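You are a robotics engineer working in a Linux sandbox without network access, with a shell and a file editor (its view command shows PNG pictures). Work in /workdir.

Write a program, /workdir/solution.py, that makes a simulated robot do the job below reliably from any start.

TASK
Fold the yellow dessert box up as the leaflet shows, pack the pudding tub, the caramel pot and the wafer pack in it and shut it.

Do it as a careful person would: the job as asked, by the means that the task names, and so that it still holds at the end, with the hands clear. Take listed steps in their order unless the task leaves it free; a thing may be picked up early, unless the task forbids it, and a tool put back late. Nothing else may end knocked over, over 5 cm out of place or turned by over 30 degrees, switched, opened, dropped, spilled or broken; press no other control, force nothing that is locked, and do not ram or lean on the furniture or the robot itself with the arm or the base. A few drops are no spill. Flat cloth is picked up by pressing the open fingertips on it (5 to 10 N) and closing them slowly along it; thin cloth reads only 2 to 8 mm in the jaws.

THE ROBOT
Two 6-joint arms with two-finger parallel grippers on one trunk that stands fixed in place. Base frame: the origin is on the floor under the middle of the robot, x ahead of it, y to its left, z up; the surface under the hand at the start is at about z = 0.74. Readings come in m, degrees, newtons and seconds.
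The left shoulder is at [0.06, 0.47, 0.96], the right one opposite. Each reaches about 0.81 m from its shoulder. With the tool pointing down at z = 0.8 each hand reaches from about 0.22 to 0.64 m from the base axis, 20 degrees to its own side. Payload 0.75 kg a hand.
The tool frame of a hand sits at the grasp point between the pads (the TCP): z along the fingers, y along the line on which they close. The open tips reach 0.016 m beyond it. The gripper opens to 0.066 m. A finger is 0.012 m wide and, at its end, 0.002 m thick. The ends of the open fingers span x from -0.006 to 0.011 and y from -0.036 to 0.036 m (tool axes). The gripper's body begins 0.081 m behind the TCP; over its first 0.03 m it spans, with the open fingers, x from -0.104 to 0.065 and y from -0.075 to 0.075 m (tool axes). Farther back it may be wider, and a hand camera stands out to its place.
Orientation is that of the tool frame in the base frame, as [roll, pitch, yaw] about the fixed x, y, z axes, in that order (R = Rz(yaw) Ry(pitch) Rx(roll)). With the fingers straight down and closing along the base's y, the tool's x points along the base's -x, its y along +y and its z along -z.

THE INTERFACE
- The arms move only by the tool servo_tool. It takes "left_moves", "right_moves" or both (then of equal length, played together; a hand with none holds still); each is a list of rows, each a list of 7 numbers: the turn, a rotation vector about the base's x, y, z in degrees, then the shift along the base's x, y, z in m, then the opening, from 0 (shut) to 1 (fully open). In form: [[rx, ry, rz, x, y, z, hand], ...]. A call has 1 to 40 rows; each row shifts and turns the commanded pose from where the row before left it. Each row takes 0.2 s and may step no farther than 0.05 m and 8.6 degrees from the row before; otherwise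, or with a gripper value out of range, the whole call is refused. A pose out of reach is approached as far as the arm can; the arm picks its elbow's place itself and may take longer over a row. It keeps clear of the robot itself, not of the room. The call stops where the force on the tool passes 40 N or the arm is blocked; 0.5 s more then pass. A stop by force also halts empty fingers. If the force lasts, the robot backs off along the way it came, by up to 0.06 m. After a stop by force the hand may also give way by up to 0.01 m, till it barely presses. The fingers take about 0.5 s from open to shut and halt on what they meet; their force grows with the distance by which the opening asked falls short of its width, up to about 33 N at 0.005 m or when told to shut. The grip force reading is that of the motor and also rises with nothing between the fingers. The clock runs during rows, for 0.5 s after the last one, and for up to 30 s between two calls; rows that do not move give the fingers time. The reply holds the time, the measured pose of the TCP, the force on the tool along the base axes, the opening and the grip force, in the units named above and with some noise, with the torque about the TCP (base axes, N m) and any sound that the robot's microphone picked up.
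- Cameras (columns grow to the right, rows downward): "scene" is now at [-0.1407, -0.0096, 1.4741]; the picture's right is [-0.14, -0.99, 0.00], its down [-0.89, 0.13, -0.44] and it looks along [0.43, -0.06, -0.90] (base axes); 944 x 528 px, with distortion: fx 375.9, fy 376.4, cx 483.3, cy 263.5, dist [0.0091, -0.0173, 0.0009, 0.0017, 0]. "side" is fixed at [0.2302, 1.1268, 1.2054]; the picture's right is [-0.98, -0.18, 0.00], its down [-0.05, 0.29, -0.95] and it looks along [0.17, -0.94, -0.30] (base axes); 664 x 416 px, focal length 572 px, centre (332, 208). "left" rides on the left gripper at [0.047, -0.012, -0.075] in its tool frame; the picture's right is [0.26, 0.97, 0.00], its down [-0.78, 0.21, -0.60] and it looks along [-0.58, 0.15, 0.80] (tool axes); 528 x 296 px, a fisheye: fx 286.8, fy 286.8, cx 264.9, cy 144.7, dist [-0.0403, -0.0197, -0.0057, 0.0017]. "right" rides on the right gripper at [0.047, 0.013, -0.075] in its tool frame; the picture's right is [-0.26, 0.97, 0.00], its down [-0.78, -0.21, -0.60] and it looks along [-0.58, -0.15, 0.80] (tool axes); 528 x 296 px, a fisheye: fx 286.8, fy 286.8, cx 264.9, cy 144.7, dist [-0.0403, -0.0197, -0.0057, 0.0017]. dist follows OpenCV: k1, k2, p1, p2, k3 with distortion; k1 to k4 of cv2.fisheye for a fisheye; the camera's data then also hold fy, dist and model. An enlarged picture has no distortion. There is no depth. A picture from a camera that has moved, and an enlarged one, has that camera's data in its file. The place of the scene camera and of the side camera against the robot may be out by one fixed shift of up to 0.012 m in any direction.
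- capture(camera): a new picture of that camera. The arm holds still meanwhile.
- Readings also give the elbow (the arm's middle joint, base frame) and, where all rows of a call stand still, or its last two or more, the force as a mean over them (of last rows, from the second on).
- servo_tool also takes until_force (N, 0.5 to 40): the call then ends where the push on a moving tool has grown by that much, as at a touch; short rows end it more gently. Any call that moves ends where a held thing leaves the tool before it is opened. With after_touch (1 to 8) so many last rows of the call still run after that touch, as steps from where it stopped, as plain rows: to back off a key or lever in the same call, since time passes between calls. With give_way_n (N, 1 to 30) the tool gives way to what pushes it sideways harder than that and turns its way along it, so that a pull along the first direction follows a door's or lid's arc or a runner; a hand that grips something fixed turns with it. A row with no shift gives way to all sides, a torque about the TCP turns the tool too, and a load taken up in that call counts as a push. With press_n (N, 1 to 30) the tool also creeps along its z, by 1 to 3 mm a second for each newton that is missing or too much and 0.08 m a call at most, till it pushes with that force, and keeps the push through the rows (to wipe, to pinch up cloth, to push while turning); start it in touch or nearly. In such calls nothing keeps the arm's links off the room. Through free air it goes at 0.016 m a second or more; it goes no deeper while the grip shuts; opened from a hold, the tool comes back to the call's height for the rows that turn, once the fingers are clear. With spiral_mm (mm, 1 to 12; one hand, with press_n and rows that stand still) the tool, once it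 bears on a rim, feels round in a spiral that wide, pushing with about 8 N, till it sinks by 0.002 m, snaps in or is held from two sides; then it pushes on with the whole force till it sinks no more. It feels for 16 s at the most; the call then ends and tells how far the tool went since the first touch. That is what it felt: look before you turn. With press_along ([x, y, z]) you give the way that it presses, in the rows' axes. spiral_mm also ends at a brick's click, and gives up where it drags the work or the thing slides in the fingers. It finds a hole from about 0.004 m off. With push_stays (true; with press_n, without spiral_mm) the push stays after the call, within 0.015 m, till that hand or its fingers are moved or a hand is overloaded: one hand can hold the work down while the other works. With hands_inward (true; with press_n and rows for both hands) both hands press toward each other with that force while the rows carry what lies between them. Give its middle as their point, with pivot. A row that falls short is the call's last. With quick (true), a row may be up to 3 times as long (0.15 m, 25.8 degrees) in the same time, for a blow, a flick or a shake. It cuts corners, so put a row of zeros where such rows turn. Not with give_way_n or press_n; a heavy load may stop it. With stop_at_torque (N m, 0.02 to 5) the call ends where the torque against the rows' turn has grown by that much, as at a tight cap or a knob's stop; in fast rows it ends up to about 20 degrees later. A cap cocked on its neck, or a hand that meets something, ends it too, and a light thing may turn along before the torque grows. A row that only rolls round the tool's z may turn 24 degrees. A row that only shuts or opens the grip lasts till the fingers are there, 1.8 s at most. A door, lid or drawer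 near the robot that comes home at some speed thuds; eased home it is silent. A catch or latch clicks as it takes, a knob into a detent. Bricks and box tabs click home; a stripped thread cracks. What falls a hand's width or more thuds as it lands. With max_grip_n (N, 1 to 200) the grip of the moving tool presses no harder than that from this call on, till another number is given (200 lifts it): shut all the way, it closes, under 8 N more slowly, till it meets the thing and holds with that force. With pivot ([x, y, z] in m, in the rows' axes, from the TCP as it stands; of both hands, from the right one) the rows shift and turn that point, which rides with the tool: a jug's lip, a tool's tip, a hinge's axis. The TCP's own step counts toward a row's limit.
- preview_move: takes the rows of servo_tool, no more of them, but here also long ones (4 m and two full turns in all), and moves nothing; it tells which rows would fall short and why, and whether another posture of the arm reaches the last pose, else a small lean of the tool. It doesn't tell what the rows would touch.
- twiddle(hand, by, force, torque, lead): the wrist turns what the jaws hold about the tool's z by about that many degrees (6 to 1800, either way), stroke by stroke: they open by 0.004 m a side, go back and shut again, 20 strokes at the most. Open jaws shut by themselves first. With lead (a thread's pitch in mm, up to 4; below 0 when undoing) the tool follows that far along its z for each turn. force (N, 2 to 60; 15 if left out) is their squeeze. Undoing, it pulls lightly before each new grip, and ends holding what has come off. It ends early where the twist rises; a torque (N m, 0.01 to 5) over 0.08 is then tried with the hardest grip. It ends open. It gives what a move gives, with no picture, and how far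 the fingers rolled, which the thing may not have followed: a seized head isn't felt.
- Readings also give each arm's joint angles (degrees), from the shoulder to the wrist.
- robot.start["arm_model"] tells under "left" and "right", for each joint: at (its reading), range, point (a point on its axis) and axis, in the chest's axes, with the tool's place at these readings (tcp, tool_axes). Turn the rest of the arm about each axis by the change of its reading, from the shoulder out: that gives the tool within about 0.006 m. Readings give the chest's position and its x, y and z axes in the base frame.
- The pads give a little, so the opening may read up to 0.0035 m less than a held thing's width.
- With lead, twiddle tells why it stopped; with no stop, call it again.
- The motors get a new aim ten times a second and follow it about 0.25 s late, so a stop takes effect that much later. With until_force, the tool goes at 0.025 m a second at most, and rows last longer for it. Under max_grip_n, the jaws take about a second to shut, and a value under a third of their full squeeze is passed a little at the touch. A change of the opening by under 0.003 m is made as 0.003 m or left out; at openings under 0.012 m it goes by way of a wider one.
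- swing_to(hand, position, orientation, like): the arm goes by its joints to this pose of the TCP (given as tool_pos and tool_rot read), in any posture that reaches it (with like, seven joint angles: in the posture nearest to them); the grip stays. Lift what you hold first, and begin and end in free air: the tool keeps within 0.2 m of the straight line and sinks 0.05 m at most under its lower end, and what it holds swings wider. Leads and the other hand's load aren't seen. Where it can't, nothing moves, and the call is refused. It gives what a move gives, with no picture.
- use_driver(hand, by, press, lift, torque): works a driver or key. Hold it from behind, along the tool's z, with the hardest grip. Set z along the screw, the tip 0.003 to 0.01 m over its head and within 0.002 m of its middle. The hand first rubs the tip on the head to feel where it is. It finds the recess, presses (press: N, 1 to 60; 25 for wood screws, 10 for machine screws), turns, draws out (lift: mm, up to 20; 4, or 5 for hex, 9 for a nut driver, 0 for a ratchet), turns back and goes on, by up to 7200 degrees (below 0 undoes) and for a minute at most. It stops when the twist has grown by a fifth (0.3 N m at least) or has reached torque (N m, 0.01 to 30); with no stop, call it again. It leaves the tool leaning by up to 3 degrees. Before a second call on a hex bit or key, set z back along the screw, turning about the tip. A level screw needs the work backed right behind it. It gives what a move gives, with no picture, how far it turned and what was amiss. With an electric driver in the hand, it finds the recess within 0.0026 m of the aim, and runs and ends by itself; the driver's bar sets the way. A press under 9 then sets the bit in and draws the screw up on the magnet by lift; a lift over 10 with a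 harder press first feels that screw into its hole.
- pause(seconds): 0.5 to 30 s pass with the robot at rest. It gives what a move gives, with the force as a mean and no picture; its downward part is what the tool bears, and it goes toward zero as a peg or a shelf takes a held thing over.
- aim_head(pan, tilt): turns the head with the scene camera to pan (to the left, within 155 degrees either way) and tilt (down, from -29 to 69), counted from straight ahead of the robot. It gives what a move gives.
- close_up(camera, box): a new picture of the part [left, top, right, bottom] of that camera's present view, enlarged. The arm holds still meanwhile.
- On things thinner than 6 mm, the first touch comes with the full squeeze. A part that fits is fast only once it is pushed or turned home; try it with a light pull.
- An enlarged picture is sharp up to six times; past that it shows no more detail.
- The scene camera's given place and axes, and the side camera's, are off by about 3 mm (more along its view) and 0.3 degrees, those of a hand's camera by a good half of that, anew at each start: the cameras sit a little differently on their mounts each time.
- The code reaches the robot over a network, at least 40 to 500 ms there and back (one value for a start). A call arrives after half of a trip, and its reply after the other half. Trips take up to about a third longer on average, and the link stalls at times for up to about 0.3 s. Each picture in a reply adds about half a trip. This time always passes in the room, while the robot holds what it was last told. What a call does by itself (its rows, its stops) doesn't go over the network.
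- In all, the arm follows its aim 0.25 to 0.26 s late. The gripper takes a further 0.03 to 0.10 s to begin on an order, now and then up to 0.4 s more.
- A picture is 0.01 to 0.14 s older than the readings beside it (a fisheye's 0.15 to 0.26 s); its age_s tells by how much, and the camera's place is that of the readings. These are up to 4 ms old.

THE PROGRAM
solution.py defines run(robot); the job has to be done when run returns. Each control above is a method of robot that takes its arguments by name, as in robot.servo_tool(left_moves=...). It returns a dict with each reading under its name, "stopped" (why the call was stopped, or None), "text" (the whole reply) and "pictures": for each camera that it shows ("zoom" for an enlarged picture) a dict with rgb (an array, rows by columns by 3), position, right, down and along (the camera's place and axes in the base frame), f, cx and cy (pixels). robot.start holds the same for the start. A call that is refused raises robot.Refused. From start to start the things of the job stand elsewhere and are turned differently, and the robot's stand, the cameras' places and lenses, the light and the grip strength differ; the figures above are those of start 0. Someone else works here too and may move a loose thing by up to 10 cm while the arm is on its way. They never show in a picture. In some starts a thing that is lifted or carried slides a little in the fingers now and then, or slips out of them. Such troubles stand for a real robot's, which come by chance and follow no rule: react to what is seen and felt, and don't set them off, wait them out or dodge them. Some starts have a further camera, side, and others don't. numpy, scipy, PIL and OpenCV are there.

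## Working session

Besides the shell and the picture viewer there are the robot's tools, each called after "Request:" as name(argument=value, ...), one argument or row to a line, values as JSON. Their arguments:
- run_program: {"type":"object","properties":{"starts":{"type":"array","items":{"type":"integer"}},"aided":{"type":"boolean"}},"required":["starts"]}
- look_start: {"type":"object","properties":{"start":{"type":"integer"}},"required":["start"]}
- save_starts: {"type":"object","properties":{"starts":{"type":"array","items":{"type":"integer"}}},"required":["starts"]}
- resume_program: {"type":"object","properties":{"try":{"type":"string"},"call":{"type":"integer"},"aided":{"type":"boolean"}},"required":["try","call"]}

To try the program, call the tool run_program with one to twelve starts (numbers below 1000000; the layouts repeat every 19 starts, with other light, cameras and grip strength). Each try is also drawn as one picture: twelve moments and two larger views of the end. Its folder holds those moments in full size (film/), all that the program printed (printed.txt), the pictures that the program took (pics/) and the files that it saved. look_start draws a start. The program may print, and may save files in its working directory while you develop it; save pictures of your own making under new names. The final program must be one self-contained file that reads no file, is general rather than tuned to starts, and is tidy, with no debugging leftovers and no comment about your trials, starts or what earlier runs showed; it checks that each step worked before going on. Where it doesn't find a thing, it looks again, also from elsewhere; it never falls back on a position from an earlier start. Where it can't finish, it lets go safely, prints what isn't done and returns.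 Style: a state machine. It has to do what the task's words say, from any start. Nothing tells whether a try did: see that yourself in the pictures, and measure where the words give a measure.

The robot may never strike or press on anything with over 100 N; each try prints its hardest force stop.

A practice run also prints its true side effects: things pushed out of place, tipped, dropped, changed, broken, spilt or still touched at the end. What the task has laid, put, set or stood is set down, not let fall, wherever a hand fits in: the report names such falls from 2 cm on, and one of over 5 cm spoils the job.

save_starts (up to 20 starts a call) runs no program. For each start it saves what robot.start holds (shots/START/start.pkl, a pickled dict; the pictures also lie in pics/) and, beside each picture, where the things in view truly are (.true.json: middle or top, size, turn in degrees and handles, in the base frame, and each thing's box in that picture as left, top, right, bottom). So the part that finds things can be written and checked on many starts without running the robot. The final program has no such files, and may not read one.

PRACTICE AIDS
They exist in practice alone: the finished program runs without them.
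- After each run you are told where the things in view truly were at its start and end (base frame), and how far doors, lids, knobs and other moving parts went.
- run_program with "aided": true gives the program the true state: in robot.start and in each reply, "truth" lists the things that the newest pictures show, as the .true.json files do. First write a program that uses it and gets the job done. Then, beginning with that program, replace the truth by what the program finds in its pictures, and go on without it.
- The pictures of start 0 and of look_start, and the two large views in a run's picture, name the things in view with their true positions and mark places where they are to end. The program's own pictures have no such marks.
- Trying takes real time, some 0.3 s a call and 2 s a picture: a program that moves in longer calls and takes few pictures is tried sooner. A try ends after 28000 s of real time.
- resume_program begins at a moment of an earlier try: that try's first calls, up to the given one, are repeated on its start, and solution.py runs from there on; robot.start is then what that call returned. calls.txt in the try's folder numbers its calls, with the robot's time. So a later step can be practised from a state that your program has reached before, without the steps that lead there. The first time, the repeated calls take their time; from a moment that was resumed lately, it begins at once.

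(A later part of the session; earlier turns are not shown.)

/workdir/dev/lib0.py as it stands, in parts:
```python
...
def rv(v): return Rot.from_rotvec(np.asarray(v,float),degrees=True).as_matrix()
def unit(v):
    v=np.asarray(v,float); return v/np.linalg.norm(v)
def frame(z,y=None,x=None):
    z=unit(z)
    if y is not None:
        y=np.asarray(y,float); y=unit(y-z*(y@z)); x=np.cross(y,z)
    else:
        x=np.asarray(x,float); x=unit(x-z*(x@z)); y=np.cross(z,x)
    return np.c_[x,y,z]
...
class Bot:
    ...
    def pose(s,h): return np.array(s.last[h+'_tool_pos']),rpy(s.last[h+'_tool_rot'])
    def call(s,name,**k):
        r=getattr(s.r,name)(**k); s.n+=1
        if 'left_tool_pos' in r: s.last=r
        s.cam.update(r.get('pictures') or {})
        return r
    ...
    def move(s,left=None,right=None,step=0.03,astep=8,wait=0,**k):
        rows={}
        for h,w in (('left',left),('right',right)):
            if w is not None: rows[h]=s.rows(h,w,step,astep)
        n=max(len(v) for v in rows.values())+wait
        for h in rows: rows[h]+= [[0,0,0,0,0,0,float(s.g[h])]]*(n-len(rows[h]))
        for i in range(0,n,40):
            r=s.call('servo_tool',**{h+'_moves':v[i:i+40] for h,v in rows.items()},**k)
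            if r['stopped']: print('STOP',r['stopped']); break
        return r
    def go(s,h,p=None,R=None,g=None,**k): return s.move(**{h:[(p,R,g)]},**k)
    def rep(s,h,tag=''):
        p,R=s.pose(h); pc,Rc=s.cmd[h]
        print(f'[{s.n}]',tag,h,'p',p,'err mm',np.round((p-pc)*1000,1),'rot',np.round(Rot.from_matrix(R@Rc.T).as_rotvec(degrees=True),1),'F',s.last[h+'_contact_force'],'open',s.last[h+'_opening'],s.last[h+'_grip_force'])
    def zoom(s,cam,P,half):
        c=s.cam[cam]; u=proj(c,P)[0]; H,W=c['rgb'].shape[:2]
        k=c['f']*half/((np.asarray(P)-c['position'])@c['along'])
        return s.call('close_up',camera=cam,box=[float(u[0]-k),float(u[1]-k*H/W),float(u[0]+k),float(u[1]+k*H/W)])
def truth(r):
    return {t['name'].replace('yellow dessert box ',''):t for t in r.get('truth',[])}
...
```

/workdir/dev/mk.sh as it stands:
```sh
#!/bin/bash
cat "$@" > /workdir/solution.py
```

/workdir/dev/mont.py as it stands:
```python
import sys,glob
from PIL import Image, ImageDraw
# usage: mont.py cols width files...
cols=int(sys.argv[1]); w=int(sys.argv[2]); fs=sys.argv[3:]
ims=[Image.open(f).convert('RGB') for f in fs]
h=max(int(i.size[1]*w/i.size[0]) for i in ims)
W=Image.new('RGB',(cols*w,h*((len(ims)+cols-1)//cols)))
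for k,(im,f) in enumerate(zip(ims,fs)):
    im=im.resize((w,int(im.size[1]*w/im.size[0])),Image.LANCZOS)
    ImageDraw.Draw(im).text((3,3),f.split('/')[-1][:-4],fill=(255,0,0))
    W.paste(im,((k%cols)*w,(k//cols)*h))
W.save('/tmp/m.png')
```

View /tmp/m.png

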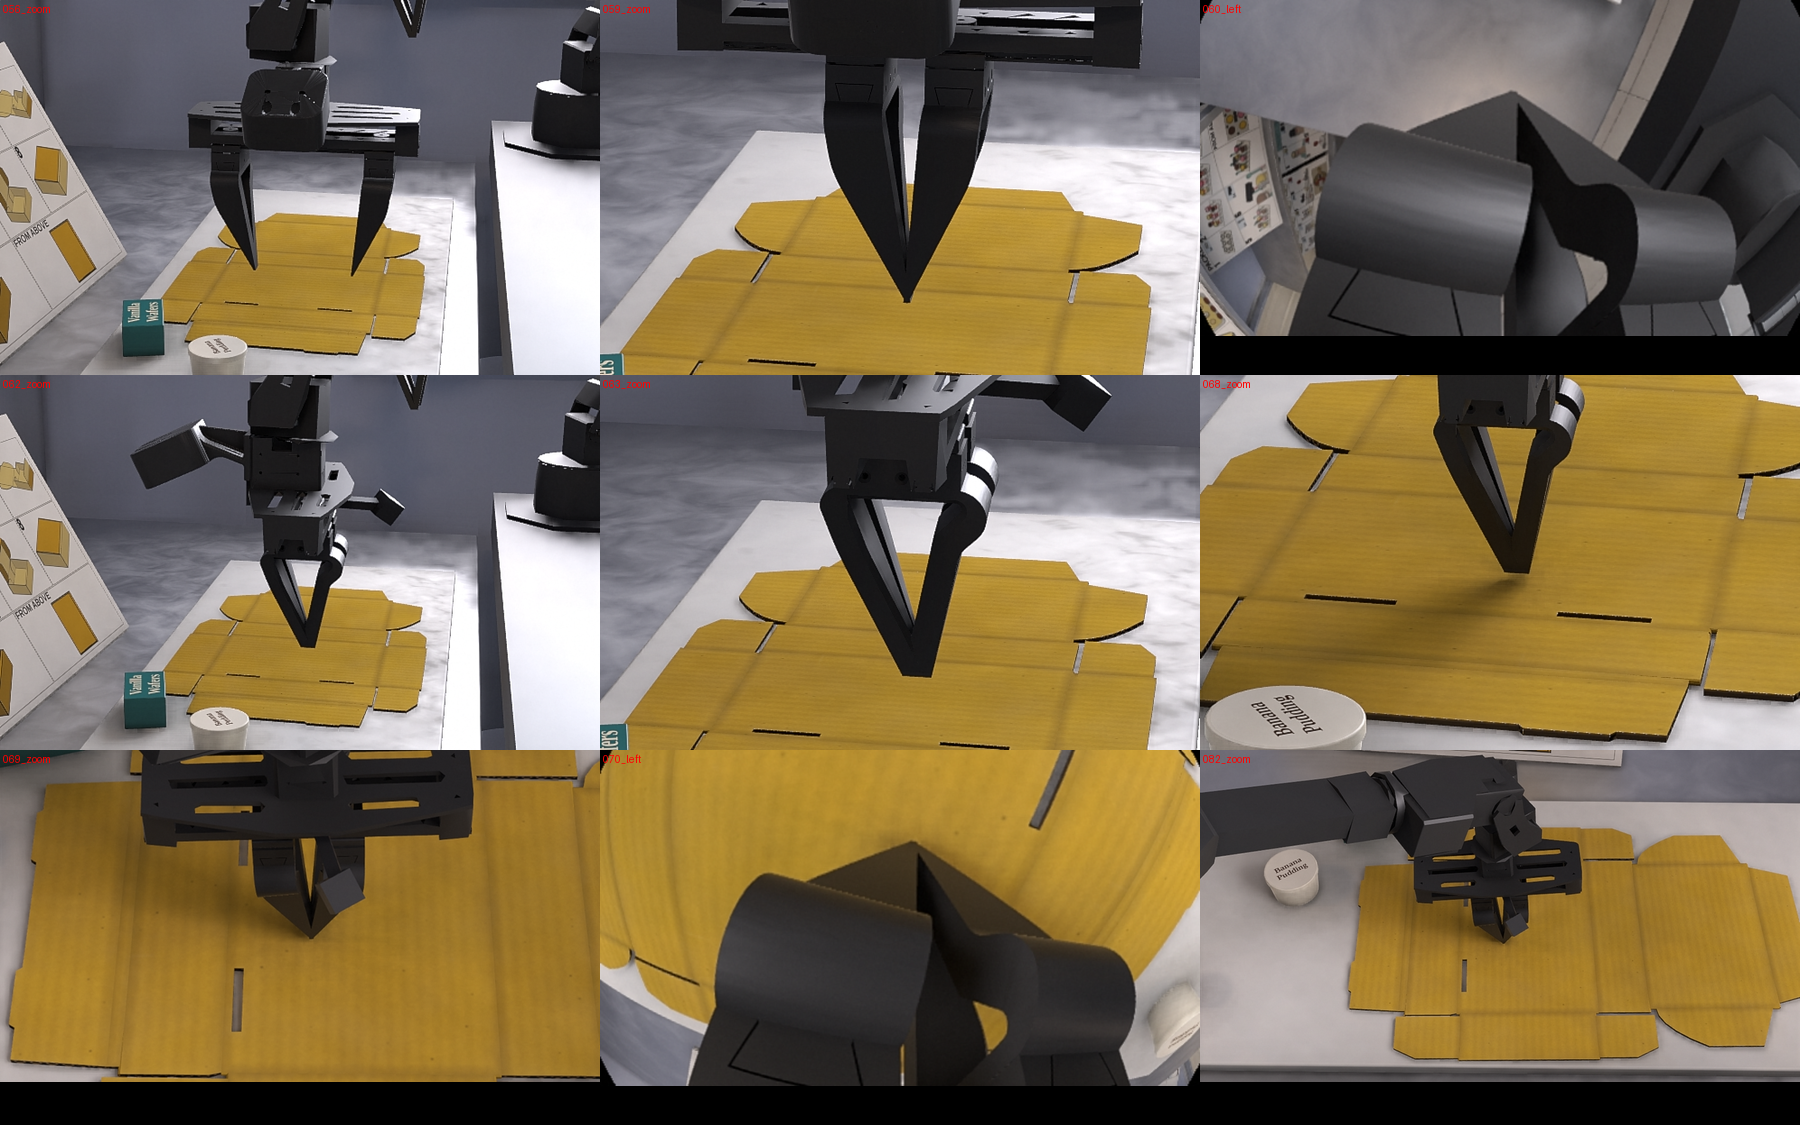

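```bash
cd /workdir/dev && cat >> lib0.py <<'E'
def tipto(tip,R,dy=0.0): return np.asarray(tip,float)-R@np.array([0.002,dy,0.016])
def touch(b,h,d,F=3):
    p0=b.cmd[h][0].copy(); m0=b.pose(h)[0]
    r=b.go(h,p0+d,until_force=F,step=0.003)
    if r['stopped']:
        u=unit(d); b.cmd[h]=(p0+u*((b.pose(h)[0]-p0)@u),b.cmd[h][1])
    return r
E
sed -i "s/if r\['stopped'\]: print('STOP',r\['stopped'\]); break/if r['stopped']: print('STOP',r['stopped'][:70]); break/" lib0.py
cat > e2.py <<'E'
def show(r,keys=('right side',)):
    T=truth(r); b=T.get('yellow dessert box')
    print('   TRUE',(b['centre'],b['yaw'],b['tilt']) if b else '',{k:t['now'] for k,t in T.items() if 'now' in t and abs(t['now'])>0.5})
def run(robot):
    b=Bot(robot)
    RL=frame([0,-0.5,-0.866],x=[1,0,0]) @ rv([0,0,180])
    RL=frame([-0.1,-0.5,-0.866],x=[-1,0,0])
    RR=frame([0.574,0,-0.819],y=[-1,0,0])
    b.move(left=[([0.40,0.15,0.95],RL,0)],right=[([0.24,-0.1,0.95],RR,0)])
    b.call('aim_head',pan=0,tilt=55); b.call('capture',camera='scene')
    b.move(left=[(tipto([0.42,0.02,0.785],RL),)],right=[(tipto([0.245,-0.03,0.785],RR),)])
    touch(b,'left',np.array([0,0,-0.05])); b.rep('left')
    b.go('left',b.cmd['left'][0]+[0,0,-0.02]); b.rep('left')
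    touch(b,'right',np.array([0,0,-0.05])); b.rep('right')
    C=[0.29,-0.03,0.775]
    show(b.zoom('side',C,0.1))
    b.go('right',b.cmd['right'][0]+[0.022,0,-0.004],step=0.004); b.rep('right')
    show(b.zoom('side',C,0.1))
    for d in ([0.002,0,0.012],[0.002,0,0.012],[0.01,0,0.012],[0.02,0,0.005],[0.02,0,0]):
        b.go('right',b.cmd['right'][0]+d,step=0.004); b.rep('right')
        show(b.zoom('side',C,0.1))
    b.go('right',b.cmd['right'][0]+[-0.06,0,0],step=0.01); b.rep('right')
    show(b.zoom('side',C,0.1))
    b.call('pause',seconds=10)
    show(b.zoom('side',C,0.1))
E
./mk.sh lib0.py e2.py
cat > /workdir/dev/last.sh <<'E'
#!/bin/bash
# last.sh cols width pattern [run] : montage of the last run's pictures
d=${4:-$(ls -d /workdir/runs/* | tail -1)}
python3 /workdir/dev/mont.py $1 $2 $(ls $d/pics/*.png | grep -v '/000_' | grep -E "$3")
E
chmod +x last.sh
```

```text
(no output)
```

Request:
run_program(
  starts=[0],
  aided=true,
)

```text
start 0: the program ran to its end; ended at 33 s after 24 calls; force stops 0; side effects: gift box is still touched; gift box front is still touched; picture: runs/004_start0/film.png
truly, at the start (base frame, m): yellow dessert box middle [0.397, -0.026, 0.757], turned 180.0 degrees; pudding tub middle [0.434, 0.217, 0.772], turned -55.0 degrees; yellow dessert box inside top [0.397, -0.028, 0.759], turned 180.0 degrees; caramel pot middle [0.306, 0.31, 0.772], turned 4.0 degrees; wafer pack middle [0.524, 0.146, 0.772], turned -74.0 degrees; yellow dessert box back wall middle [0.396, -0.117, 0.757], turned to -0.0 degrees (shut 90.0, open 0.0); yellow dessert box right back ear middle [0.28, -0.115, 0.757], turned to 0.0 degrees (shut 90.0, open 0.0); yellow dessert box inner wall middle [0.398, 0.119, 0.757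], turned to 0.0 degrees (shut 90.0, open 0.0); yellow dessert box right side middle [0.281, -0.025, 0.757], turned to 0.0 degrees (shut 90.0, open 0.0); yellow dessert box wall top middle [0.398, 0.092, 0.757], turned to -0.0 degrees (shut 90.0, open 0.0); white prep board middle [0.397, -0.028, 0.748], turned -90.0 degrees; yellow dessert box right lid wing middle [0.29, -0.204, 0.757], turned to 0.0 degrees (shut 90.0, open 0.0); yellow dessert box lid middle [0.395, -0.202, 0.757], turned to 0.0 degrees (shut 90.0, open 0.0); yellow dessert box right front ear middle [0.282, 0.067, 0.757], turned to -0.0 degrees (shut 90.0, open 0.0); yellow dessert box front wall middle [0.397, 0.065, 0.757], turned to -0.0 degrees (shut 90.0, open 0.0); yellow dessert box left back ear middle [0.511, -0.117, 0.757], turned to 0.0 degrees (shut 90.0, open 0.0)
truly, at the end (base frame, m): yellow dessert box middle [0.398, -0.029, 0.757], turned 179.0 degrees; pudding tub middle [0.434, 0.217, 0.772], turned -55.0 degrees; yellow dessert box inside top [0.398, -0.03, 0.759], turned 179.0 degrees; caramel pot middle [0.306, 0.31, 0.772], turned 4.0 degrees; wafer pack middle [0.524, 0.146, 0.772], turned -74.0 degrees; yellow dessert box front wall middle [0.399, 0.062, 0.757], turned to 0.0 degrees (shut 90.0, open 0.0); yellow dessert box wall top middle [0.4, 0.09, 0.757], turned to -0.0 degrees (shut 90.0, open 0.0); yellow dessert box inner wall middle [0.4, 0.117, 0.757], turned to -0.0 degrees (shut 90.0, open 0.0); white prep board middle [0.397, -0.028, 0.748], turned -90.0 degrees; yellow dessert box left front ear middle [0.515, 0.062, 0.757], turned to 0.0 degrees (shut 90.0, open 0.0); yellow dessert box right side middle [0.282, -0.027, 0.758], turned to 0.0 degrees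 (shut 90.0, open 0.0); yellow dessert box left side middle [0.514, -0.03, 0.758], turned to 0.0 degrees (shut 90.0, open 0.0); yellow dessert box right back ear middle [0.281, -0.117, 0.758], turned to -0.0 degrees (shut 90.0, open 0.0); yellow dessert box right front ear middle [0.284, 0.066, 0.757], turned to 0.0 degrees (shut 90.0, open 0.0); yellow dessert box back wall middle [0.397, -0.119, 0.758], turned to -0.0 degrees (shut 90.0, open 0.0); yellow dessert box left back ear middle [0.512, -0.12, 0.758], turned to -0.0 degrees (shut 90.0, open 0.0)
truly, parts that move: yellow dessert box back wall turns from 90 (shut) to 0 (open) degrees: -0 at the start, -0 to -0 on the way, -0 at the end; yellow dessert box right back ear turns from 90 (shut) to 0 (open) degrees: 0 at the start, 0 to 0 on the way, -0 at the end; yellow dessert box inner wall turns from 90 (shut) to 0 (open) degrees: 0 at the start, 0 to 0 on the way, -0 at the end; yellow dessert box right side turns from 90 (shut) to 0 (open) degrees: 0 at the start, 0 to 0 on the way, 0 at the end; yellow dessert box wall top turns from 90 (shut) to 0 (open) degrees: -0 at the start, -0 to -0 on the way, -0 at the end; yellow dessert box right lid wing turns from 90 (shut) to 0 (open) degrees: 0 at the start, 0 to 0 on the way, -0 at the end; yellow dessert box lid turns from 90 (shut) to 0 (open) degrees: 0 at the start, 0 to 0 on the way, 0 at the end; yellow dessert box right front ear turns from 90 (shut) to 0 (open) degrees: -0 at the start, -0 to -0 on the way, 0 at the end
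STOP stopped in row 16 (left hand): the force on the tool changed by as muc
[5]  left p [0.4179 0.0505 0.773 ] err mm [-5.7 22.6  0. ] rot [0.6 0.5 0.6] F [-2.1, 2.6, -1.3] open 0.0 23.3
[6]  left p [0.4206 0.0473 0.7701] err mm [-3.  19.4 17.1] rot [-0.4 -0.2  0.9] F [-7.9, 8.8, 11.6] open 0.0 22.9
[7]  right p [ 0.2364 -0.0363  0.8124] err mm [ 0.6 -8.3 64.3] rot [-0.4  1.2  0.7] F [-0.4, 2.9, 3.8] open 0.0 25.0
   TRUE ([0.397, -0.027, 0.757], 179.0, 0) {}
[9]  right p [ 0.2364 -0.0362  0.8123] err mm [-21.4  -8.2  68.2] rot [-0.3  1.2  0.7] F [-0.5, 2.4, 3.1] open 0.0 26.2
   TRUE ([0.397, -0.027, 0.757], 179.0, 0) {}
[11]  right p [ 0.236  -0.0389  0.8138] err mm [-23.8 -10.9  57.7] rot [-1.2  1.3  0.5] F [0.3, 4.8, -6.0] open 0.0 25.7
   TRUE ([0.397, -0.028, 0.757], 179.0, 0) {}
[13]  right p [ 0.2376 -0.0406  0.8248] err mm [-24.2 -12.6  56.7] rot [-1.5  1.4  0.5] F [-1.5, 0.1, -6.0] open 0.0 26.0
   TRUE ([0.397, -0.028, 0.757], 179.0, 0) {}
[15]  right p [ 0.2474 -0.0391  0.8355] err mm [-24.4 -11.1  55.4] rot [-1.6  1.4  0.6] F [-0.4, 0.3, -5.9] open 0.0 25.5
   TRUE ([0.397, -0.028, 0.757], 179.0, 0) {}
[17]  right p [ 0.266  -0.0402  0.8402] err mm [-25.8 -12.2  55.1] rot [-1.6  1.5  0.5] F [-1.6, -0.8, -4.7] open 0.0 25.6
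   TRUE ([0.398, -0.028, 0.757], 179.0, 0) {}
[19]  right p [ 0.2862 -0.0376  0.8473] err mm [-25.6  -9.6  62.2] rot [-0.9  1.4  0.5] F [-2.3, -4.7, -0.7] open 0.0 25.9
   TRUE ([0.398, -0.028, 0.757], 179.0, 0) {}
[21]  right p [ 0.232  -0.0373  0.8451] err mm [-19.8  -9.3  60. ] rot [-1.2  1.2  0.7] F [1.9, 10.2, -4.4] open 0.0 26.0
   TRUE ([0.398, -0.028, 0.757], 179.0, 0) {}
   TRUE ([0.398, -0.029, 0.757], 179.0, 0) {}
```

```bash
cd /workdir; dev/last.sh 3 480 zoom
```

```text
(no output)
```

View /tmp/m.png

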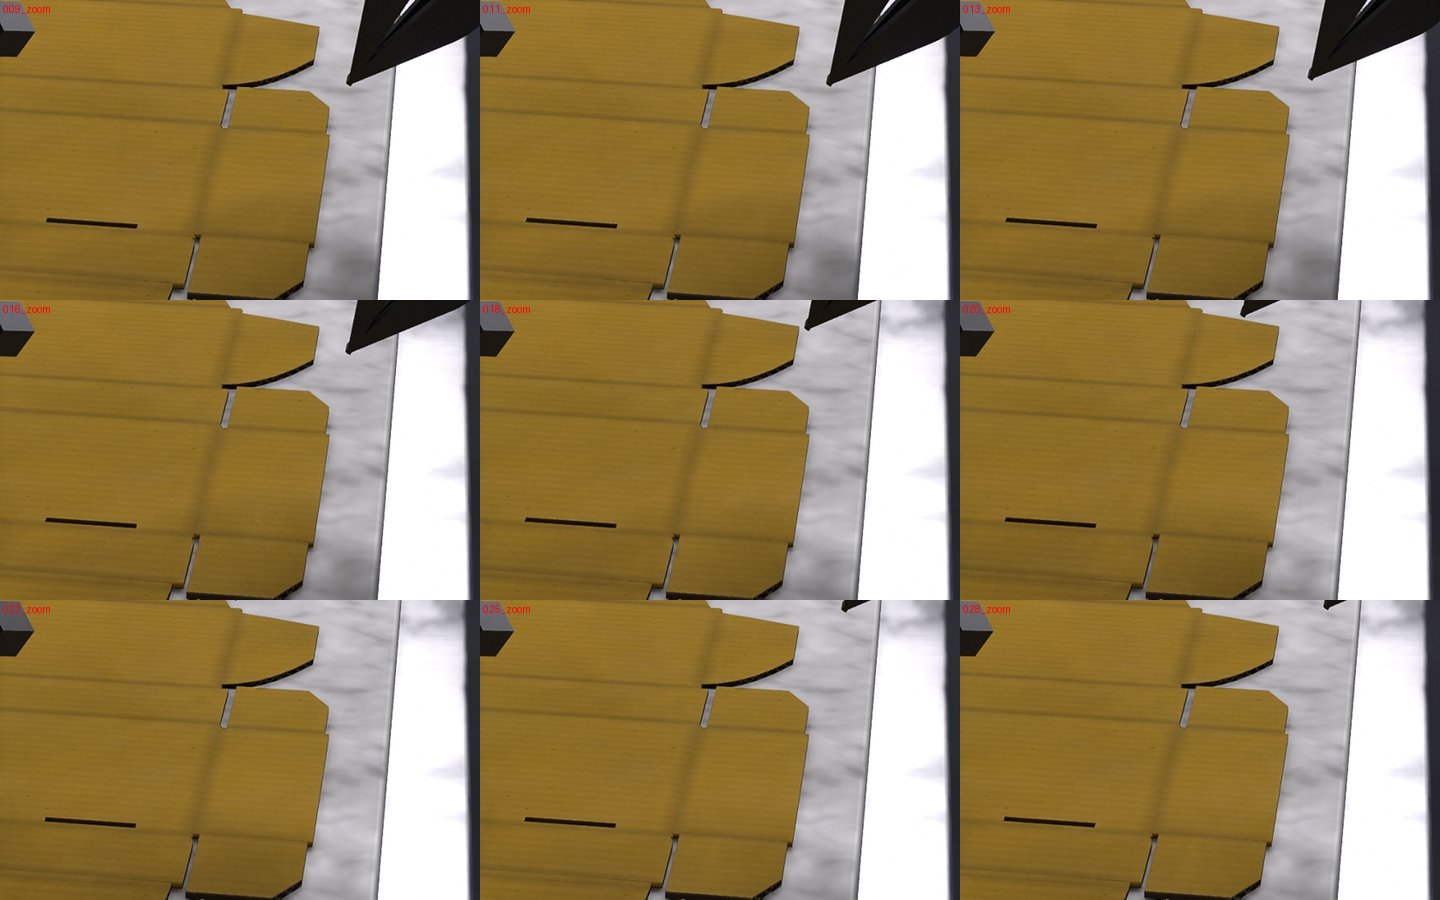

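```bash
cd /workdir/dev
cat > e3.py <<'E'
def run(robot):
    b=Bot(robot)
    RL=frame([-0.1,-0.5,-0.866],x=[-1,0,0])
    RR=frame([0.574,0,-0.819],y=[-1,0,0])
    b.move(left=[([0.40,0.15,0.95],RL,0)],right=[([0.24,-0.1,0.95],RR,0)])
    r=b.move(left=[(tipto([0.42,0.02,0.785],RL),)],right=[(tipto([0.245,-0.03,0.785],RR),)])
    b.rep('left'); b.rep('right'); print(r['text'][-600:]); print(r['right_joint angles'])
    r=robot.preview_move(right_moves=[[0,0,0,0,0,-0.03,0]]); print(r['text'][-700:])
E
./mk.sh lib0.py e3.py
```

```text
(no output)
```

Request:
run_program(
  starts=[0],
)

```text
start 0: the program ran to its end; ended at 5 s after 3 calls; force stops 0; side effects: none; picture: runs/005_start0/film.png
truly, at the start (base frame, m): yellow dessert box middle [0.397, -0.026, 0.757], turned 180.0 degrees; pudding tub middle [0.434, 0.217, 0.772], turned -55.0 degrees; yellow dessert box inside top [0.397, -0.028, 0.759], turned 180.0 degrees; caramel pot middle [0.306, 0.31, 0.772], turned 4.0 degrees; wafer pack middle [0.524, 0.146, 0.772], turned -74.0 degrees; yellow dessert box back wall middle [0.396, -0.117, 0.757], turned to -0.0 degrees (shut 90.0, open 0.0); yellow dessert box right back ear middle [0.28, -0.115, 0.757], turned to 0.0 degrees (shut 90.0, open 0.0); yellow dessert box inner wall middle [0.398, 0.119, 0.757], turned to 0.0 degrees (shut 90.0, open 0.0); yellow dessert box right side middle [0.281, -0.025, 0.757], turned to 0.0 degrees (shut 90.0, open 0.0); yellow dessert box wall top middle [0.398, 0.092, 0.757], turned to -0.0 degrees (shut 90.0, open 0.0); white prep board middle [0.397, -0.028, 0.748], turned -90.0 degrees; yellow dessert box right lid wing middle [0.29, -0.204, 0.757], turned to 0.0 degrees (shut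 90.0, open 0.0); yellow dessert box lid middle [0.395, -0.202, 0.757], turned to 0.0 degrees (shut 90.0, open 0.0); yellow dessert box right front ear middle [0.282, 0.067, 0.757], turned to -0.0 degrees (shut 90.0, open 0.0); yellow dessert box front wall middle [0.397, 0.065, 0.757], turned to -0.0 degrees (shut 90.0, open 0.0); yellow dessert box left back ear middle [0.511, -0.117, 0.757], turned to 0.0 degrees (shut 90.0, open 0.0)
truly, at the end (base frame, m): yellow dessert box middle [0.397, -0.026, 0.757], turned 180.0 degrees; pudding tub middle [0.434, 0.217, 0.772], turned -55.0 degrees; yellow dessert box inside top [0.397, -0.028, 0.759], turned 180.0 degrees; caramel pot middle [0.306, 0.31, 0.772], turned 4.0 degrees; wafer pack middle [0.524, 0.146, 0.772], turned -74.0 degrees; yellow dessert box front wall middle [0.397, 0.065, 0.757], turned to -0.0 degrees (shut 90.0, open 0.0); yellow dessert box right side middle [0.281, -0.025, 0.757], turned to 0.0 degrees (shut 90.0, open 0.0); yellow dessert box wall top middle [0.398, 0.092, 0.757], turned to -0.0 degrees (shut 90.0, open 0.0); yellow dessert box inner wall middle [0.398, 0.119, 0.757], turned to 0.0 degrees (shut 90.0, open 0.0); yellow dessert box right back ear middle [0.28, -0.115, 0.757], turned to 0.0 degrees (shut 90.0, open 0.0); white prep board middle [0.397, -0.028, 0.748], turned -90.0 degrees; yellow dessert box left front ear middle [0.513, 0.065, 0.757], turned to -0.0 degrees (shut 90.0, open 0.0); yellow dessert box right front ear middle [0.282, 0.067, 0.757], turned to -0.0 degrees (shut 90.0, open 0.0); yellow dessert box left side middle [0.512, -0.027, 0.757], turned to 0.0 degrees (shut 90.0, open 0.0); yellow dessert box right lid wing middle [0.29, -0.204, 0.757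], turned to 0.0 degrees (shut 90.0, open 0.0); yellow dessert box back wall middle [0.396, -0.117, 0.757], turned to -0.0 degrees (shut 90.0, open 0.0)
truly, parts that move: yellow dessert box back wall turns from 90 (shut) to 0 (open) degrees: -0 at the start, -0 to -0 on the way, -0 at the end; yellow dessert box right back ear turns from 90 (shut) to 0 (open) degrees: 0 at the start, 0 to 0 on the way, 0 at the end; yellow dessert box inner wall turns from 90 (shut) to 0 (open) degrees: 0 at the start, 0 to 0 on the way, 0 at the end; yellow dessert box right side turns from 90 (shut) to 0 (open) degrees: 0 at the start, 0 to 0 on the way, 0 at the end; yellow dessert box wall top turns from 90 (shut) to 0 (open) degrees: -0 at the start, -0 to -0 on the way, -0 at the end; yellow dessert box right lid wing turns from 90 (shut) to 0 (open) degrees: 0 at the start, 0 to 0 on the way, 0 at the end; yellow dessert box lid turns from 90 (shut) to 0 (open) degrees: 0 at the start, 0 to 0 on the way, 0 at the end; yellow dessert box right front ear turns from 90 (shut) to 0 (open) degrees: -0 at the start, -0 to -0 on the way, -0 at the end
[2]  left p [0.4185 0.0526 0.8166] err mm [-5.1 24.7 18. ] rot [0.5 0.4 0.3] F [-7.4, 8.8, 2.3] open 0.0 22.4
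[2]  right p [ 0.2362 -0.0386  0.8124] err mm [  0.4 -10.6  14.3] rot [-0.6  1.3  0.3] F [-0.4, -8.0, 5.6] open 0.0 25.4
[-0.4, -8.0, 5.6]
right_ft_torque: [-0.09, 0.25, 0.14]
right_opening: 0.0
right_grip_force: 25.4
right_joint angles: [81.4, 33.2, 0.0, 98.6, -43.9, 52.3, 19.8]
right_elbow: [0.0919, -0.2579, 1.178]
right hand out of reach, approached as far as the arm can: row 6 (row 6: the arm would meet the robot's body; short by 0.011 m and 0.0 degrees)
left joints allow a turn about the tool's z of: [190.0, -150.0]
right joints allow a turn about the tool's z of: [150.0, 0.0]
chest position: [-0.0, -0.0001, 0.9601]
chest axes: [[1.0, 0.0, 0.0], [0.0, 1.0, 0.0], [0.0, 0.0, 1.0]]
head pan, tilt: [-8.2, 64.1]
[81.4, 33.2, 0.0, 98.6, -43.9, 52.3, 19.8]
right hand would fall short: row 1 (row 1: the arm would meet the robot's body; short by 0.029 m and 0.0 degrees; no clear posture reaches the last pose from here; it does with the tool turned by [0.0, 30.0, 0.0] degrees about the base axes)
```

```bash
cd /workdir/dev
python3 - <<'E'
import json,numpy as np,cv2
c=json.load(open('/workdir/shots/0/pics/000_scene.json'))
K=np.array([[c['f'],0,c['cx']],[0,c['fy'],c['cy']],[0,0,1]])
for u in [(185,297),(400,265),(640,232),(880,458),(105,290)]:
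    x,y=cv2.undistortPoints(np.array([[u]],float),K,np.array(c['dist']))[0,0]
    d=np.array(c['along'])+x*np.array(c['right'])+y*np.array(c['down'])
    p=np.array(c['position']); print(u,p+d*(0.833-p[2])/d[2])
E
cat > e2.py <<'E'
def show(r,keys=('right side',)):
    T=truth(r); b=T.get('yellow dessert box')
    print('   TRUE',(b['centre'],b['yaw'],b['tilt']) if b else '',{k:t['now'] for k,t in T.items() if 'now' in t and abs(t['now'])>0.5})
def run(robot):
    b=Bot(robot)
    RL=frame([-0.1,-0.5,-0.866],x=[-1,0,0])
    RR=frame([0.15,0.1,-1],y=[-1,0,0])
    b.move(left=[([0.40,0.15,0.95],RL,0)],right=[([0.28,-0.12,0.95],RR,1)])
    b.call('aim_head',pan=0,tilt=55); b.call('capture',camera='scene')
    b.move(left=[(tipto([0.44,0.03,0.785],RL),)])
    b.move(right=[(tipto([0.245,-0.03,0.785],RR,0.034),)])
    touch(b,'left',np.array([0,0,-0.05])); b.rep('left')
    b.go('left',b.cmd['left'][0]+[0,0,-0.02]); b.rep('left')
    touch(b,'right',np.array([0,0,-0.05])); b.rep('right')
    C=[0.29,-0.03,0.775]
    show(b.zoom('side',C,0.1))
    b.go('right',b.cmd['right'][0]+[0.022,0,-0.004],step=0.004); b.rep('right')
    show(b.zoom('side',C,0.1))
    for d in ([0.002,0,0.012],[0.002,0,0.012],[0.01,0,0.012],[0.02,0,0.005],[0.02,0,0]):
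        b.go('right',b.cmd['right'][0]+d,step=0.004); b.rep('right')
        show(b.zoom('side',C,0.1))
    b.go('right',b.cmd['right'][0]+[-0.04,0,0.0],step=0.01); b.rep('right')
    show(b.zoom('side',C,0.1))
    b.call('pause',seconds=10)
    show(b.zoom('side',C,0.1))
E
./mk.sh lib0.py e2.py
```

```text
(185, 297) [0.17819013 0.49504734 0.833     ]
(400, 265) [0.1865527  0.10256145 0.833     ]
(640, 232) [ 0.19143373 -0.36936392  0.833     ]
(880, 458) [-0.24755802 -0.60923009  0.833     ]
(105, 290) [0.21421146 0.65020731 0.833     ]
```

Request:
run_program(
  starts=[0],
  aided=true,
)

```text
start 0: the program ran to its end; ended at 34 s after 25 calls; force stops 0; side effects: gift box is still touched; picture: runs/006_start0/film.png
truly, at the start (base frame, m): yellow dessert box middle [0.397, -0.026, 0.757], turned 180.0 degrees; pudding tub middle [0.434, 0.217, 0.772], turned -55.0 degrees; yellow dessert box inside top [0.397, -0.028, 0.759], turned 180.0 degrees; caramel pot middle [0.306, 0.31, 0.772], turned 4.0 degrees; wafer pack middle [0.524, 0.146, 0.772], turned -74.0 degrees; yellow dessert box back wall middle [0.396, -0.117, 0.757], turned to -0.0 degrees (shut 90.0, open 0.0); yellow dessert box right back ear middle [0.28, -0.115, 0.757], turned to 0.0 degrees (shut 90.0, open 0.0); yellow dessert box inner wall middle [0.398, 0.119, 0.757], turned to 0.0 degrees (shut 90.0, open 0.0); yellow dessert box right side middle [0.281, -0.025, 0.757], turned to 0.0 degrees (shut 90.0, open 0.0); yellow dessert box wall top middle [0.398, 0.092, 0.757], turned to -0.0 degrees (shut 90.0, open 0.0); white prep board middle [0.397, -0.028, 0.748], turned -90.0 degrees; yellow dessert box right lid wing middle [0.29, -0.204, 0.757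], turned to 0.0 degrees (shut 90.0, open 0.0); yellow dessert box lid middle [0.395, -0.202, 0.757], turned to 0.0 degrees (shut 90.0, open 0.0); yellow dessert box right front ear middle [0.282, 0.067, 0.757], turned to -0.0 degrees (shut 90.0, open 0.0); yellow dessert box front wall middle [0.397, 0.065, 0.757], turned to -0.0 degrees (shut 90.0, open 0.0); yellow dessert box left back ear middle [0.511, -0.117, 0.757], turned to 0.0 degrees (shut 90.0, open 0.0)
truly, at the end (base frame, m): yellow dessert box middle [0.397, -0.027, 0.757], turned 179.0 degrees; pudding tub middle [0.434, 0.217, 0.772], turned -55.0 degrees; yellow dessert box inside top [0.397, -0.028, 0.759], turned 179.0 degrees; caramel pot middle [0.306, 0.31, 0.772], turned 4.0 degrees; wafer pack middle [0.524, 0.146, 0.772], turned -74.0 degrees; yellow dessert box front wall middle [0.397, 0.064, 0.757], turned to 0.0 degrees (shut 90.0, open 0.0); yellow dessert box wall top middle [0.398, 0.091, 0.757], turned to -0.0 degrees (shut 90.0, open 0.0); yellow dessert box left front ear middle [0.513, 0.065, 0.757], turned to 0.0 degrees (shut 90.0, open 0.0); white prep board middle [0.397, -0.028, 0.748], turned -90.0 degrees; yellow dessert box right side middle [0.281, -0.026, 0.757], turned to -0.0 degrees (shut 90.0, open 0.0); yellow dessert box inner wall middle [0.398, 0.118, 0.757], turned to -0.0 degrees (shut 90.0, open 0.0); yellow dessert box left side middle [0.512, -0.028, 0.757], turned to 0.0 degrees (shut 90.0, open 0.0); yellow dessert box right back ear middle [0.28, -0.116, 0.758], turned to -0.0 degrees (shut 90.0, open 0.0); yellow dessert box right front ear middle [0.282, 0.067, 0.757], turned to 0.0 degrees (shut 90.0, open 0.0); yellow dessert box back wall middle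 [0.396, -0.118, 0.757], turned to -0.0 degrees (shut 90.0, open 0.0); yellow dessert box left back ear middle [0.511, -0.118, 0.758], turned to -0.0 degrees (shut 90.0, open 0.0)
truly, parts that move: yellow dessert box back wall turns from 90 (shut) to 0 (open) degrees: -0 at the start, -0 to -0 on the way, -0 at the end; yellow dessert box right back ear turns from 90 (shut) to 0 (open) degrees: 0 at the start, 0 to 0 on the way, -0 at the end; yellow dessert box inner wall turns from 90 (shut) to 0 (open) degrees: 0 at the start, 0 to 0 on the way, -0 at the end; yellow dessert box right side turns from 90 (shut) to 0 (open) degrees: 0 at the start, 0 to 0 on the way, -0 at the end; yellow dessert box wall top turns from 90 (shut) to 0 (open) degrees: -0 at the start, -0 to -0 on the way, -0 at the end; yellow dessert box right lid wing turns from 90 (shut) to 0 (open) degrees: 0 at the start, 0 to 0 on the way, 0 at the end; yellow dessert box lid turns from 90 (shut) to 0 (open) degrees: 0 at the start, 0 to 0 on the way, 0 at the end; yellow dessert box right front ear turns from 90 (shut) to 0 (open) degrees: -0 at the start, -0 to -0 on the way, 0 at the end
STOP stopped in row 11 (left hand): the force on the tool changed by as muc
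[6]  left p [0.441  0.0433 0.7686] err mm [-2.6  5.4  0. ] rot [0.5 0.7 0.7] F [-0.6, 0.7, -0.5] open 0.0 23.1
[7]  left p [0.4435 0.0409 0.7676] err mm [-0.1  3.  19. ] rot [-0.5  0.3  1. ] F [-9.5, 9.6, 13.8] open 0.0 22.9
STOP stopped in row 4 (right hand): the force on the tool changed by as muc
[8]  right p [ 0.275  -0.0342  0.8056] err mm [-1.3 -4.1  0. ] rot [-0.2  1.7  0.2] F [1.3, 1.3, -2.7] open 0.066 0.0
   TRUE ([0.397, -0.027, 0.757], 179.0, 0) {}
[10]  right p [ 0.2947 -0.0353  0.8061] err mm [-3.6 -5.2  4.5] rot [-0.4  1.7  0.2] F [-5.1, -8.3, 1.8] open 0.066 0.1
   TRUE ([0.397, -0.027, 0.757], 179.0, 0) {}
[12]  right p [ 0.2944 -0.037   0.8086] err mm [-5.9 -6.9 -5. ] rot [-1.3  2.2  0.1] F [-1.0, -1.3, -2.9] open 0.066 0.1
   TRUE ([0.397, -0.027, 0.757], 179.0, 0) {}
[14]  right p [ 0.297  -0.0379  0.818 ] err mm [-5.3 -7.8 -7.6] rot [-1.6  2.4  0.2] F [-0.6, 0.7, -5.9] open 0.066 0.0
   TRUE ([0.397, -0.027, 0.757], 179.0, 0) {}
[16]  right p [ 0.3067 -0.0364  0.8289] err mm [-5.6 -6.3 -8.7] rot [-1.7  2.4  0.1] F [-1.0, 0.4, -6.0] open 0.066 0.1
   TRUE ([0.397, -0.027, 0.757], 179.0, 0) {}
[18]  right p [ 0.3273 -0.0343  0.8444] err mm [-5.  -4.2  1.8] rot [-0.5  1.9  0.2] F [-5.3, -7.9, -0.1] open 0.066 0.0
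   TRUE ([0.397, -0.027, 0.757], 179.0, 0) {}
[20]  right p [ 0.3465 -0.0331  0.8459] err mm [-5.8 -3.   3.3] rot [-0.4  1.9  0.2] F [-6.9, -8.8, 0.4] open 0.066 0.1
   TRUE ([0.397, -0.027, 0.757], 179.0, 0) {}
[22]  right p [ 0.3111 -0.0356  0.8375] err mm [-1.2 -5.5 -5.1] rot [-1.1  2.2  0.3] F [6.9, 10.3, -2.4] open 0.066 0.0
   TRUE ([0.397, -0.027, 0.757], 179.0, 0) {}
   TRUE ([0.397, -0.027, 0.757], 179.0, 0) {}
```

```bash
cd /workdir; dev/last.sh 3 420 zoom
```

```text
(no output)
```

View /tmp/m.png

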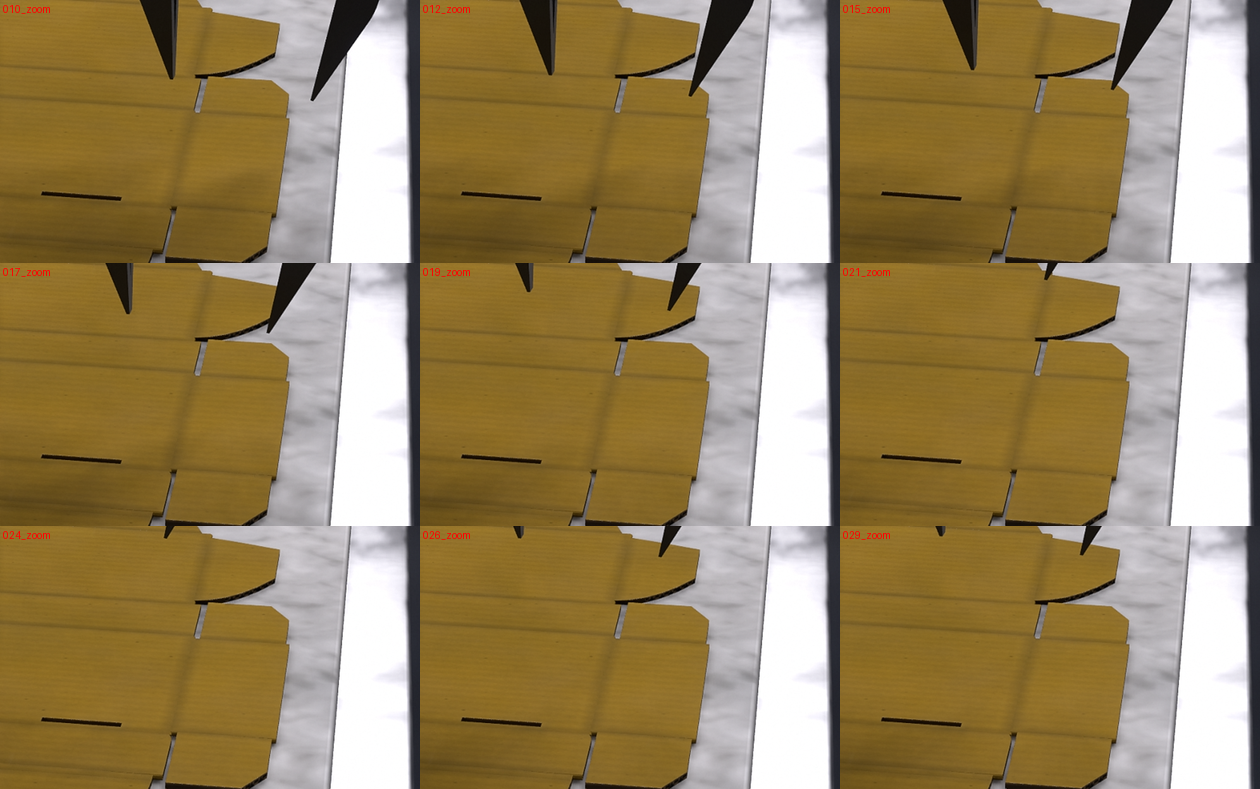

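```bash
cd /workdir/dev
python3 - <<'E'
s=open('e2.py').read()
s=s.replace("touch(b,'left',np.array([0,0,-0.05])); b.rep('left')\n    b.go('left',b.cmd['left'][0]+[0,0,-0.02]); b.rep('left')","b.go('left',b.cmd['left'][0]+[0,0,-0.048],step=0.01); b.rep('left')")
s=s.replace("touch(b,'right',np.array([0,0,-0.05])); b.rep('right')","b.go('right',b.cmd['right'][0]+[0,0,-0.045],step=0.008); b.rep('right')")
s=s.replace("[0.022,0,-0.004]","[0.026,0,0.0]").replace("C=[0.29,-0.03,0.775]","C=[0.29,-0.03,0.78]")
open('e2.py','w').write(s)
E
./mk.sh lib0.py e2.py
```

```text
(no output)
```

Request:
run_program(
  starts=[0],
  aided=true,
)

```text
start 0: the program ran to its end; ended at 33 s after 24 calls; force stops 0; side effects: gift box is still touched; picture: runs/007_start0/film.png
truly, at the start (base frame, m): yellow dessert box middle [0.397, -0.026, 0.757], turned 180.0 degrees; pudding tub middle [0.434, 0.217, 0.772], turned -55.0 degrees; yellow dessert box inside top [0.397, -0.028, 0.759], turned 180.0 degrees; caramel pot middle [0.306, 0.31, 0.772], turned 4.0 degrees; wafer pack middle [0.524, 0.146, 0.772], turned -74.0 degrees; yellow dessert box back wall middle [0.396, -0.117, 0.757], turned to -0.0 degrees (shut 90.0, open 0.0); yellow dessert box right back ear middle [0.28, -0.115, 0.757], turned to 0.0 degrees (shut 90.0, open 0.0); yellow dessert box inner wall middle [0.398, 0.119, 0.757], turned to 0.0 degrees (shut 90.0, open 0.0); yellow dessert box right side middle [0.281, -0.025, 0.757], turned to 0.0 degrees (shut 90.0, open 0.0); yellow dessert box wall top middle [0.398, 0.092, 0.757], turned to -0.0 degrees (shut 90.0, open 0.0); white prep board middle [0.397, -0.028, 0.748], turned -90.0 degrees; yellow dessert box right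 lid wing middle [0.29, -0.204, 0.757], turned to 0.0 degrees (shut 90.0, open 0.0); yellow dessert box lid middle [0.395, -0.202, 0.757], turned to 0.0 degrees (shut 90.0, open 0.0); yellow dessert box right front ear middle [0.282, 0.067, 0.757], turned to -0.0 degrees (shut 90.0, open 0.0); yellow dessert box front wall middle [0.397, 0.065, 0.757], turned to -0.0 degrees (shut 90.0, open 0.0); yellow dessert box left back ear middle [0.511, -0.117, 0.757], turned to 0.0 degrees (shut 90.0, open 0.0)
truly, at the end (base frame, m): yellow dessert box middle [0.404, -0.037, 0.757], turned -180.0 degrees; pudding tub middle [0.434, 0.217, 0.772], turned -55.0 degrees; yellow dessert box inside top [0.404, -0.038, 0.759], turned -180.0 degrees; caramel pot middle [0.307, 0.31, 0.772], turned 4.0 degrees; wafer pack middle [0.524, 0.146, 0.772], turned -74.0 degrees; yellow dessert box right side middle [0.289, -0.037, 0.758], turned to 0.5 degrees (shut 90.0, open 0.0); yellow dessert box front wall middle [0.404, 0.054, 0.757], turned to 0.0 degrees (shut 90.0, open 0.0); yellow dessert box wall top middle [0.404, 0.082, 0.758], turned to -0.0 degrees (shut 90.0, open 0.0); yellow dessert box left front ear middle [0.52, 0.056, 0.758], turned to 0.0 degrees (shut 90.0, open 0.0); white prep board middle [0.397, -0.028, 0.748], turned -90.0 degrees; yellow dessert box inner wall middle [0.404, 0.108, 0.758], turned to -0.0 degrees (shut 90.0, open 0.0); yellow dessert box left side middle [0.52, -0.036, 0.758], turned to 0.0 degrees (shut 90.0, open 0.0); yellow dessert box right back ear middle [0.289, -0.127, 0.758], turned to 0.0 degrees (shut 90.0, open 0.0); yellow dessert box right front ear middle [0.288, 0.055, 0.758], turned to 0.0 degrees (shut 90.0, open 0.0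); yellow dessert box back wall middle [0.405, -0.127, 0.757], turned to -0.0 degrees (shut 90.0, open 0.0); yellow dessert box left back ear middle [0.52, -0.126, 0.758], turned to -0.0 degrees (shut 90.0, open 0.0)
truly, parts that move: yellow dessert box back wall turns from 90 (shut) to 0 (open) degrees: -0 at the start, -0 to -0 on the way, -0 at the end; yellow dessert box right back ear turns from 90 (shut) to 0 (open) degrees: 0 at the start, 0 to 0 on the way, 0 at the end; yellow dessert box inner wall turns from 90 (shut) to 0 (open) degrees: 0 at the start, 0 to 0 on the way, -0 at the end; yellow dessert box right side turns from 90 (shut) to 0 (open) degrees: 0 at the start, 0 to 0.5 on the way, 0.5 at the end; yellow dessert box wall top turns from 90 (shut) to 0 (open) degrees: -0 at the start, -0 to -0 on the way, -0 at the end; yellow dessert box right lid wing turns from 90 (shut) to 0 (open) degrees: 0 at the start, 0 to 0 on the way, 0 at the end; yellow dessert box lid turns from 90 (shut) to 0 (open) degrees: 0 at the start, 0 to 0 on the way, 0 at the end; yellow dessert box right front ear turns from 90 (shut) to 0 (open) degrees: -0 at the start, -0 to -0 on the way, 0 at the end
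[6]  left p [0.4478 0.037  0.7697] err mm [ 4.2 -0.9 19.1] rot [-1.5 -0.5  1.2] F [-8.3, 11.3, 18.8] open 0.0 23.2
[7]  right p [ 0.2766 -0.0325  0.7752] err mm [ 0.3 -2.4 14.3] rot [0.4 1.4 0.5] F [-1.1, -5.0, 15.6] open 0.066 0.1
   TRUE ([0.401, -0.033, 0.757], 179.0, 0) {}
[9]  right p [ 0.2849 -0.0256  0.7749] err mm [-17.4   4.5  14. ] rot [0.7 1.9 1.7] F [-10.5, -11.8, 18.3] open 0.066 0.2
   TRUE ([0.401, -0.034, 0.757], 179.0, 0) {}
[11]  right p [ 0.2927 -0.0308  0.7747] err mm [-11.6  -0.7   1.8] rot [-0.   2.1  0.9] F [-6.9, -8.4, 2.3] open 0.066 0.0
   TRUE ([0.403, -0.035, 0.757], 179.0, 0) {}
[13]  right p [ 0.294  -0.0358  0.7753] err mm [-12.3  -5.7  -9.6] rot [-1.2  2.6  0.7] F [-2.4, 0.0, -5.1] open 0.066 0.0
   TRUE ([0.404, -0.036, 0.758], -180.0, 0) {}
[15]  right p [ 0.3093 -0.0386  0.7859] err mm [ -7.   -8.5 -11. ] rot [-1.4  2.5  0.3] F [-0.9, 0.4, -6.0] open 0.066 0.0
   TRUE ([0.404, -0.036, 0.758], -180.0, 0) {}
[17]  right p [ 0.3306 -0.0341  0.8019] err mm [-5.7 -4.  -0. ] rot [-0.4  1.9  0.4] F [-5.4, -7.0, 1.1] open 0.066 0.0
   TRUE ([0.404, -0.036, 0.758], -180.0, 0) {}
[19]  right p [ 0.3509 -0.0345  0.8022] err mm [-5.4 -4.4  0.3] rot [-0.2  1.9  0.3] F [-6.1, -9.2, 2.3] open 0.066 0.0
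   TRUE ([0.404, -0.036, 0.758], -180.0, 0) {}
[21]  right p [ 0.314  -0.0347  0.7947] err mm [-2.3 -4.6 -7.2] rot [-1.   2.2  0.4] F [6.1, 10.8, -4.0] open 0.066 0.0
   TRUE ([0.404, -0.036, 0.757], -180.0, 0) {}
   TRUE ([0.404, -0.037, 0.757], -180.0, 0) {}
```

```bash
cd /workdir; dev/last.sh 3 420 zoom
```

```text
(no output)
```

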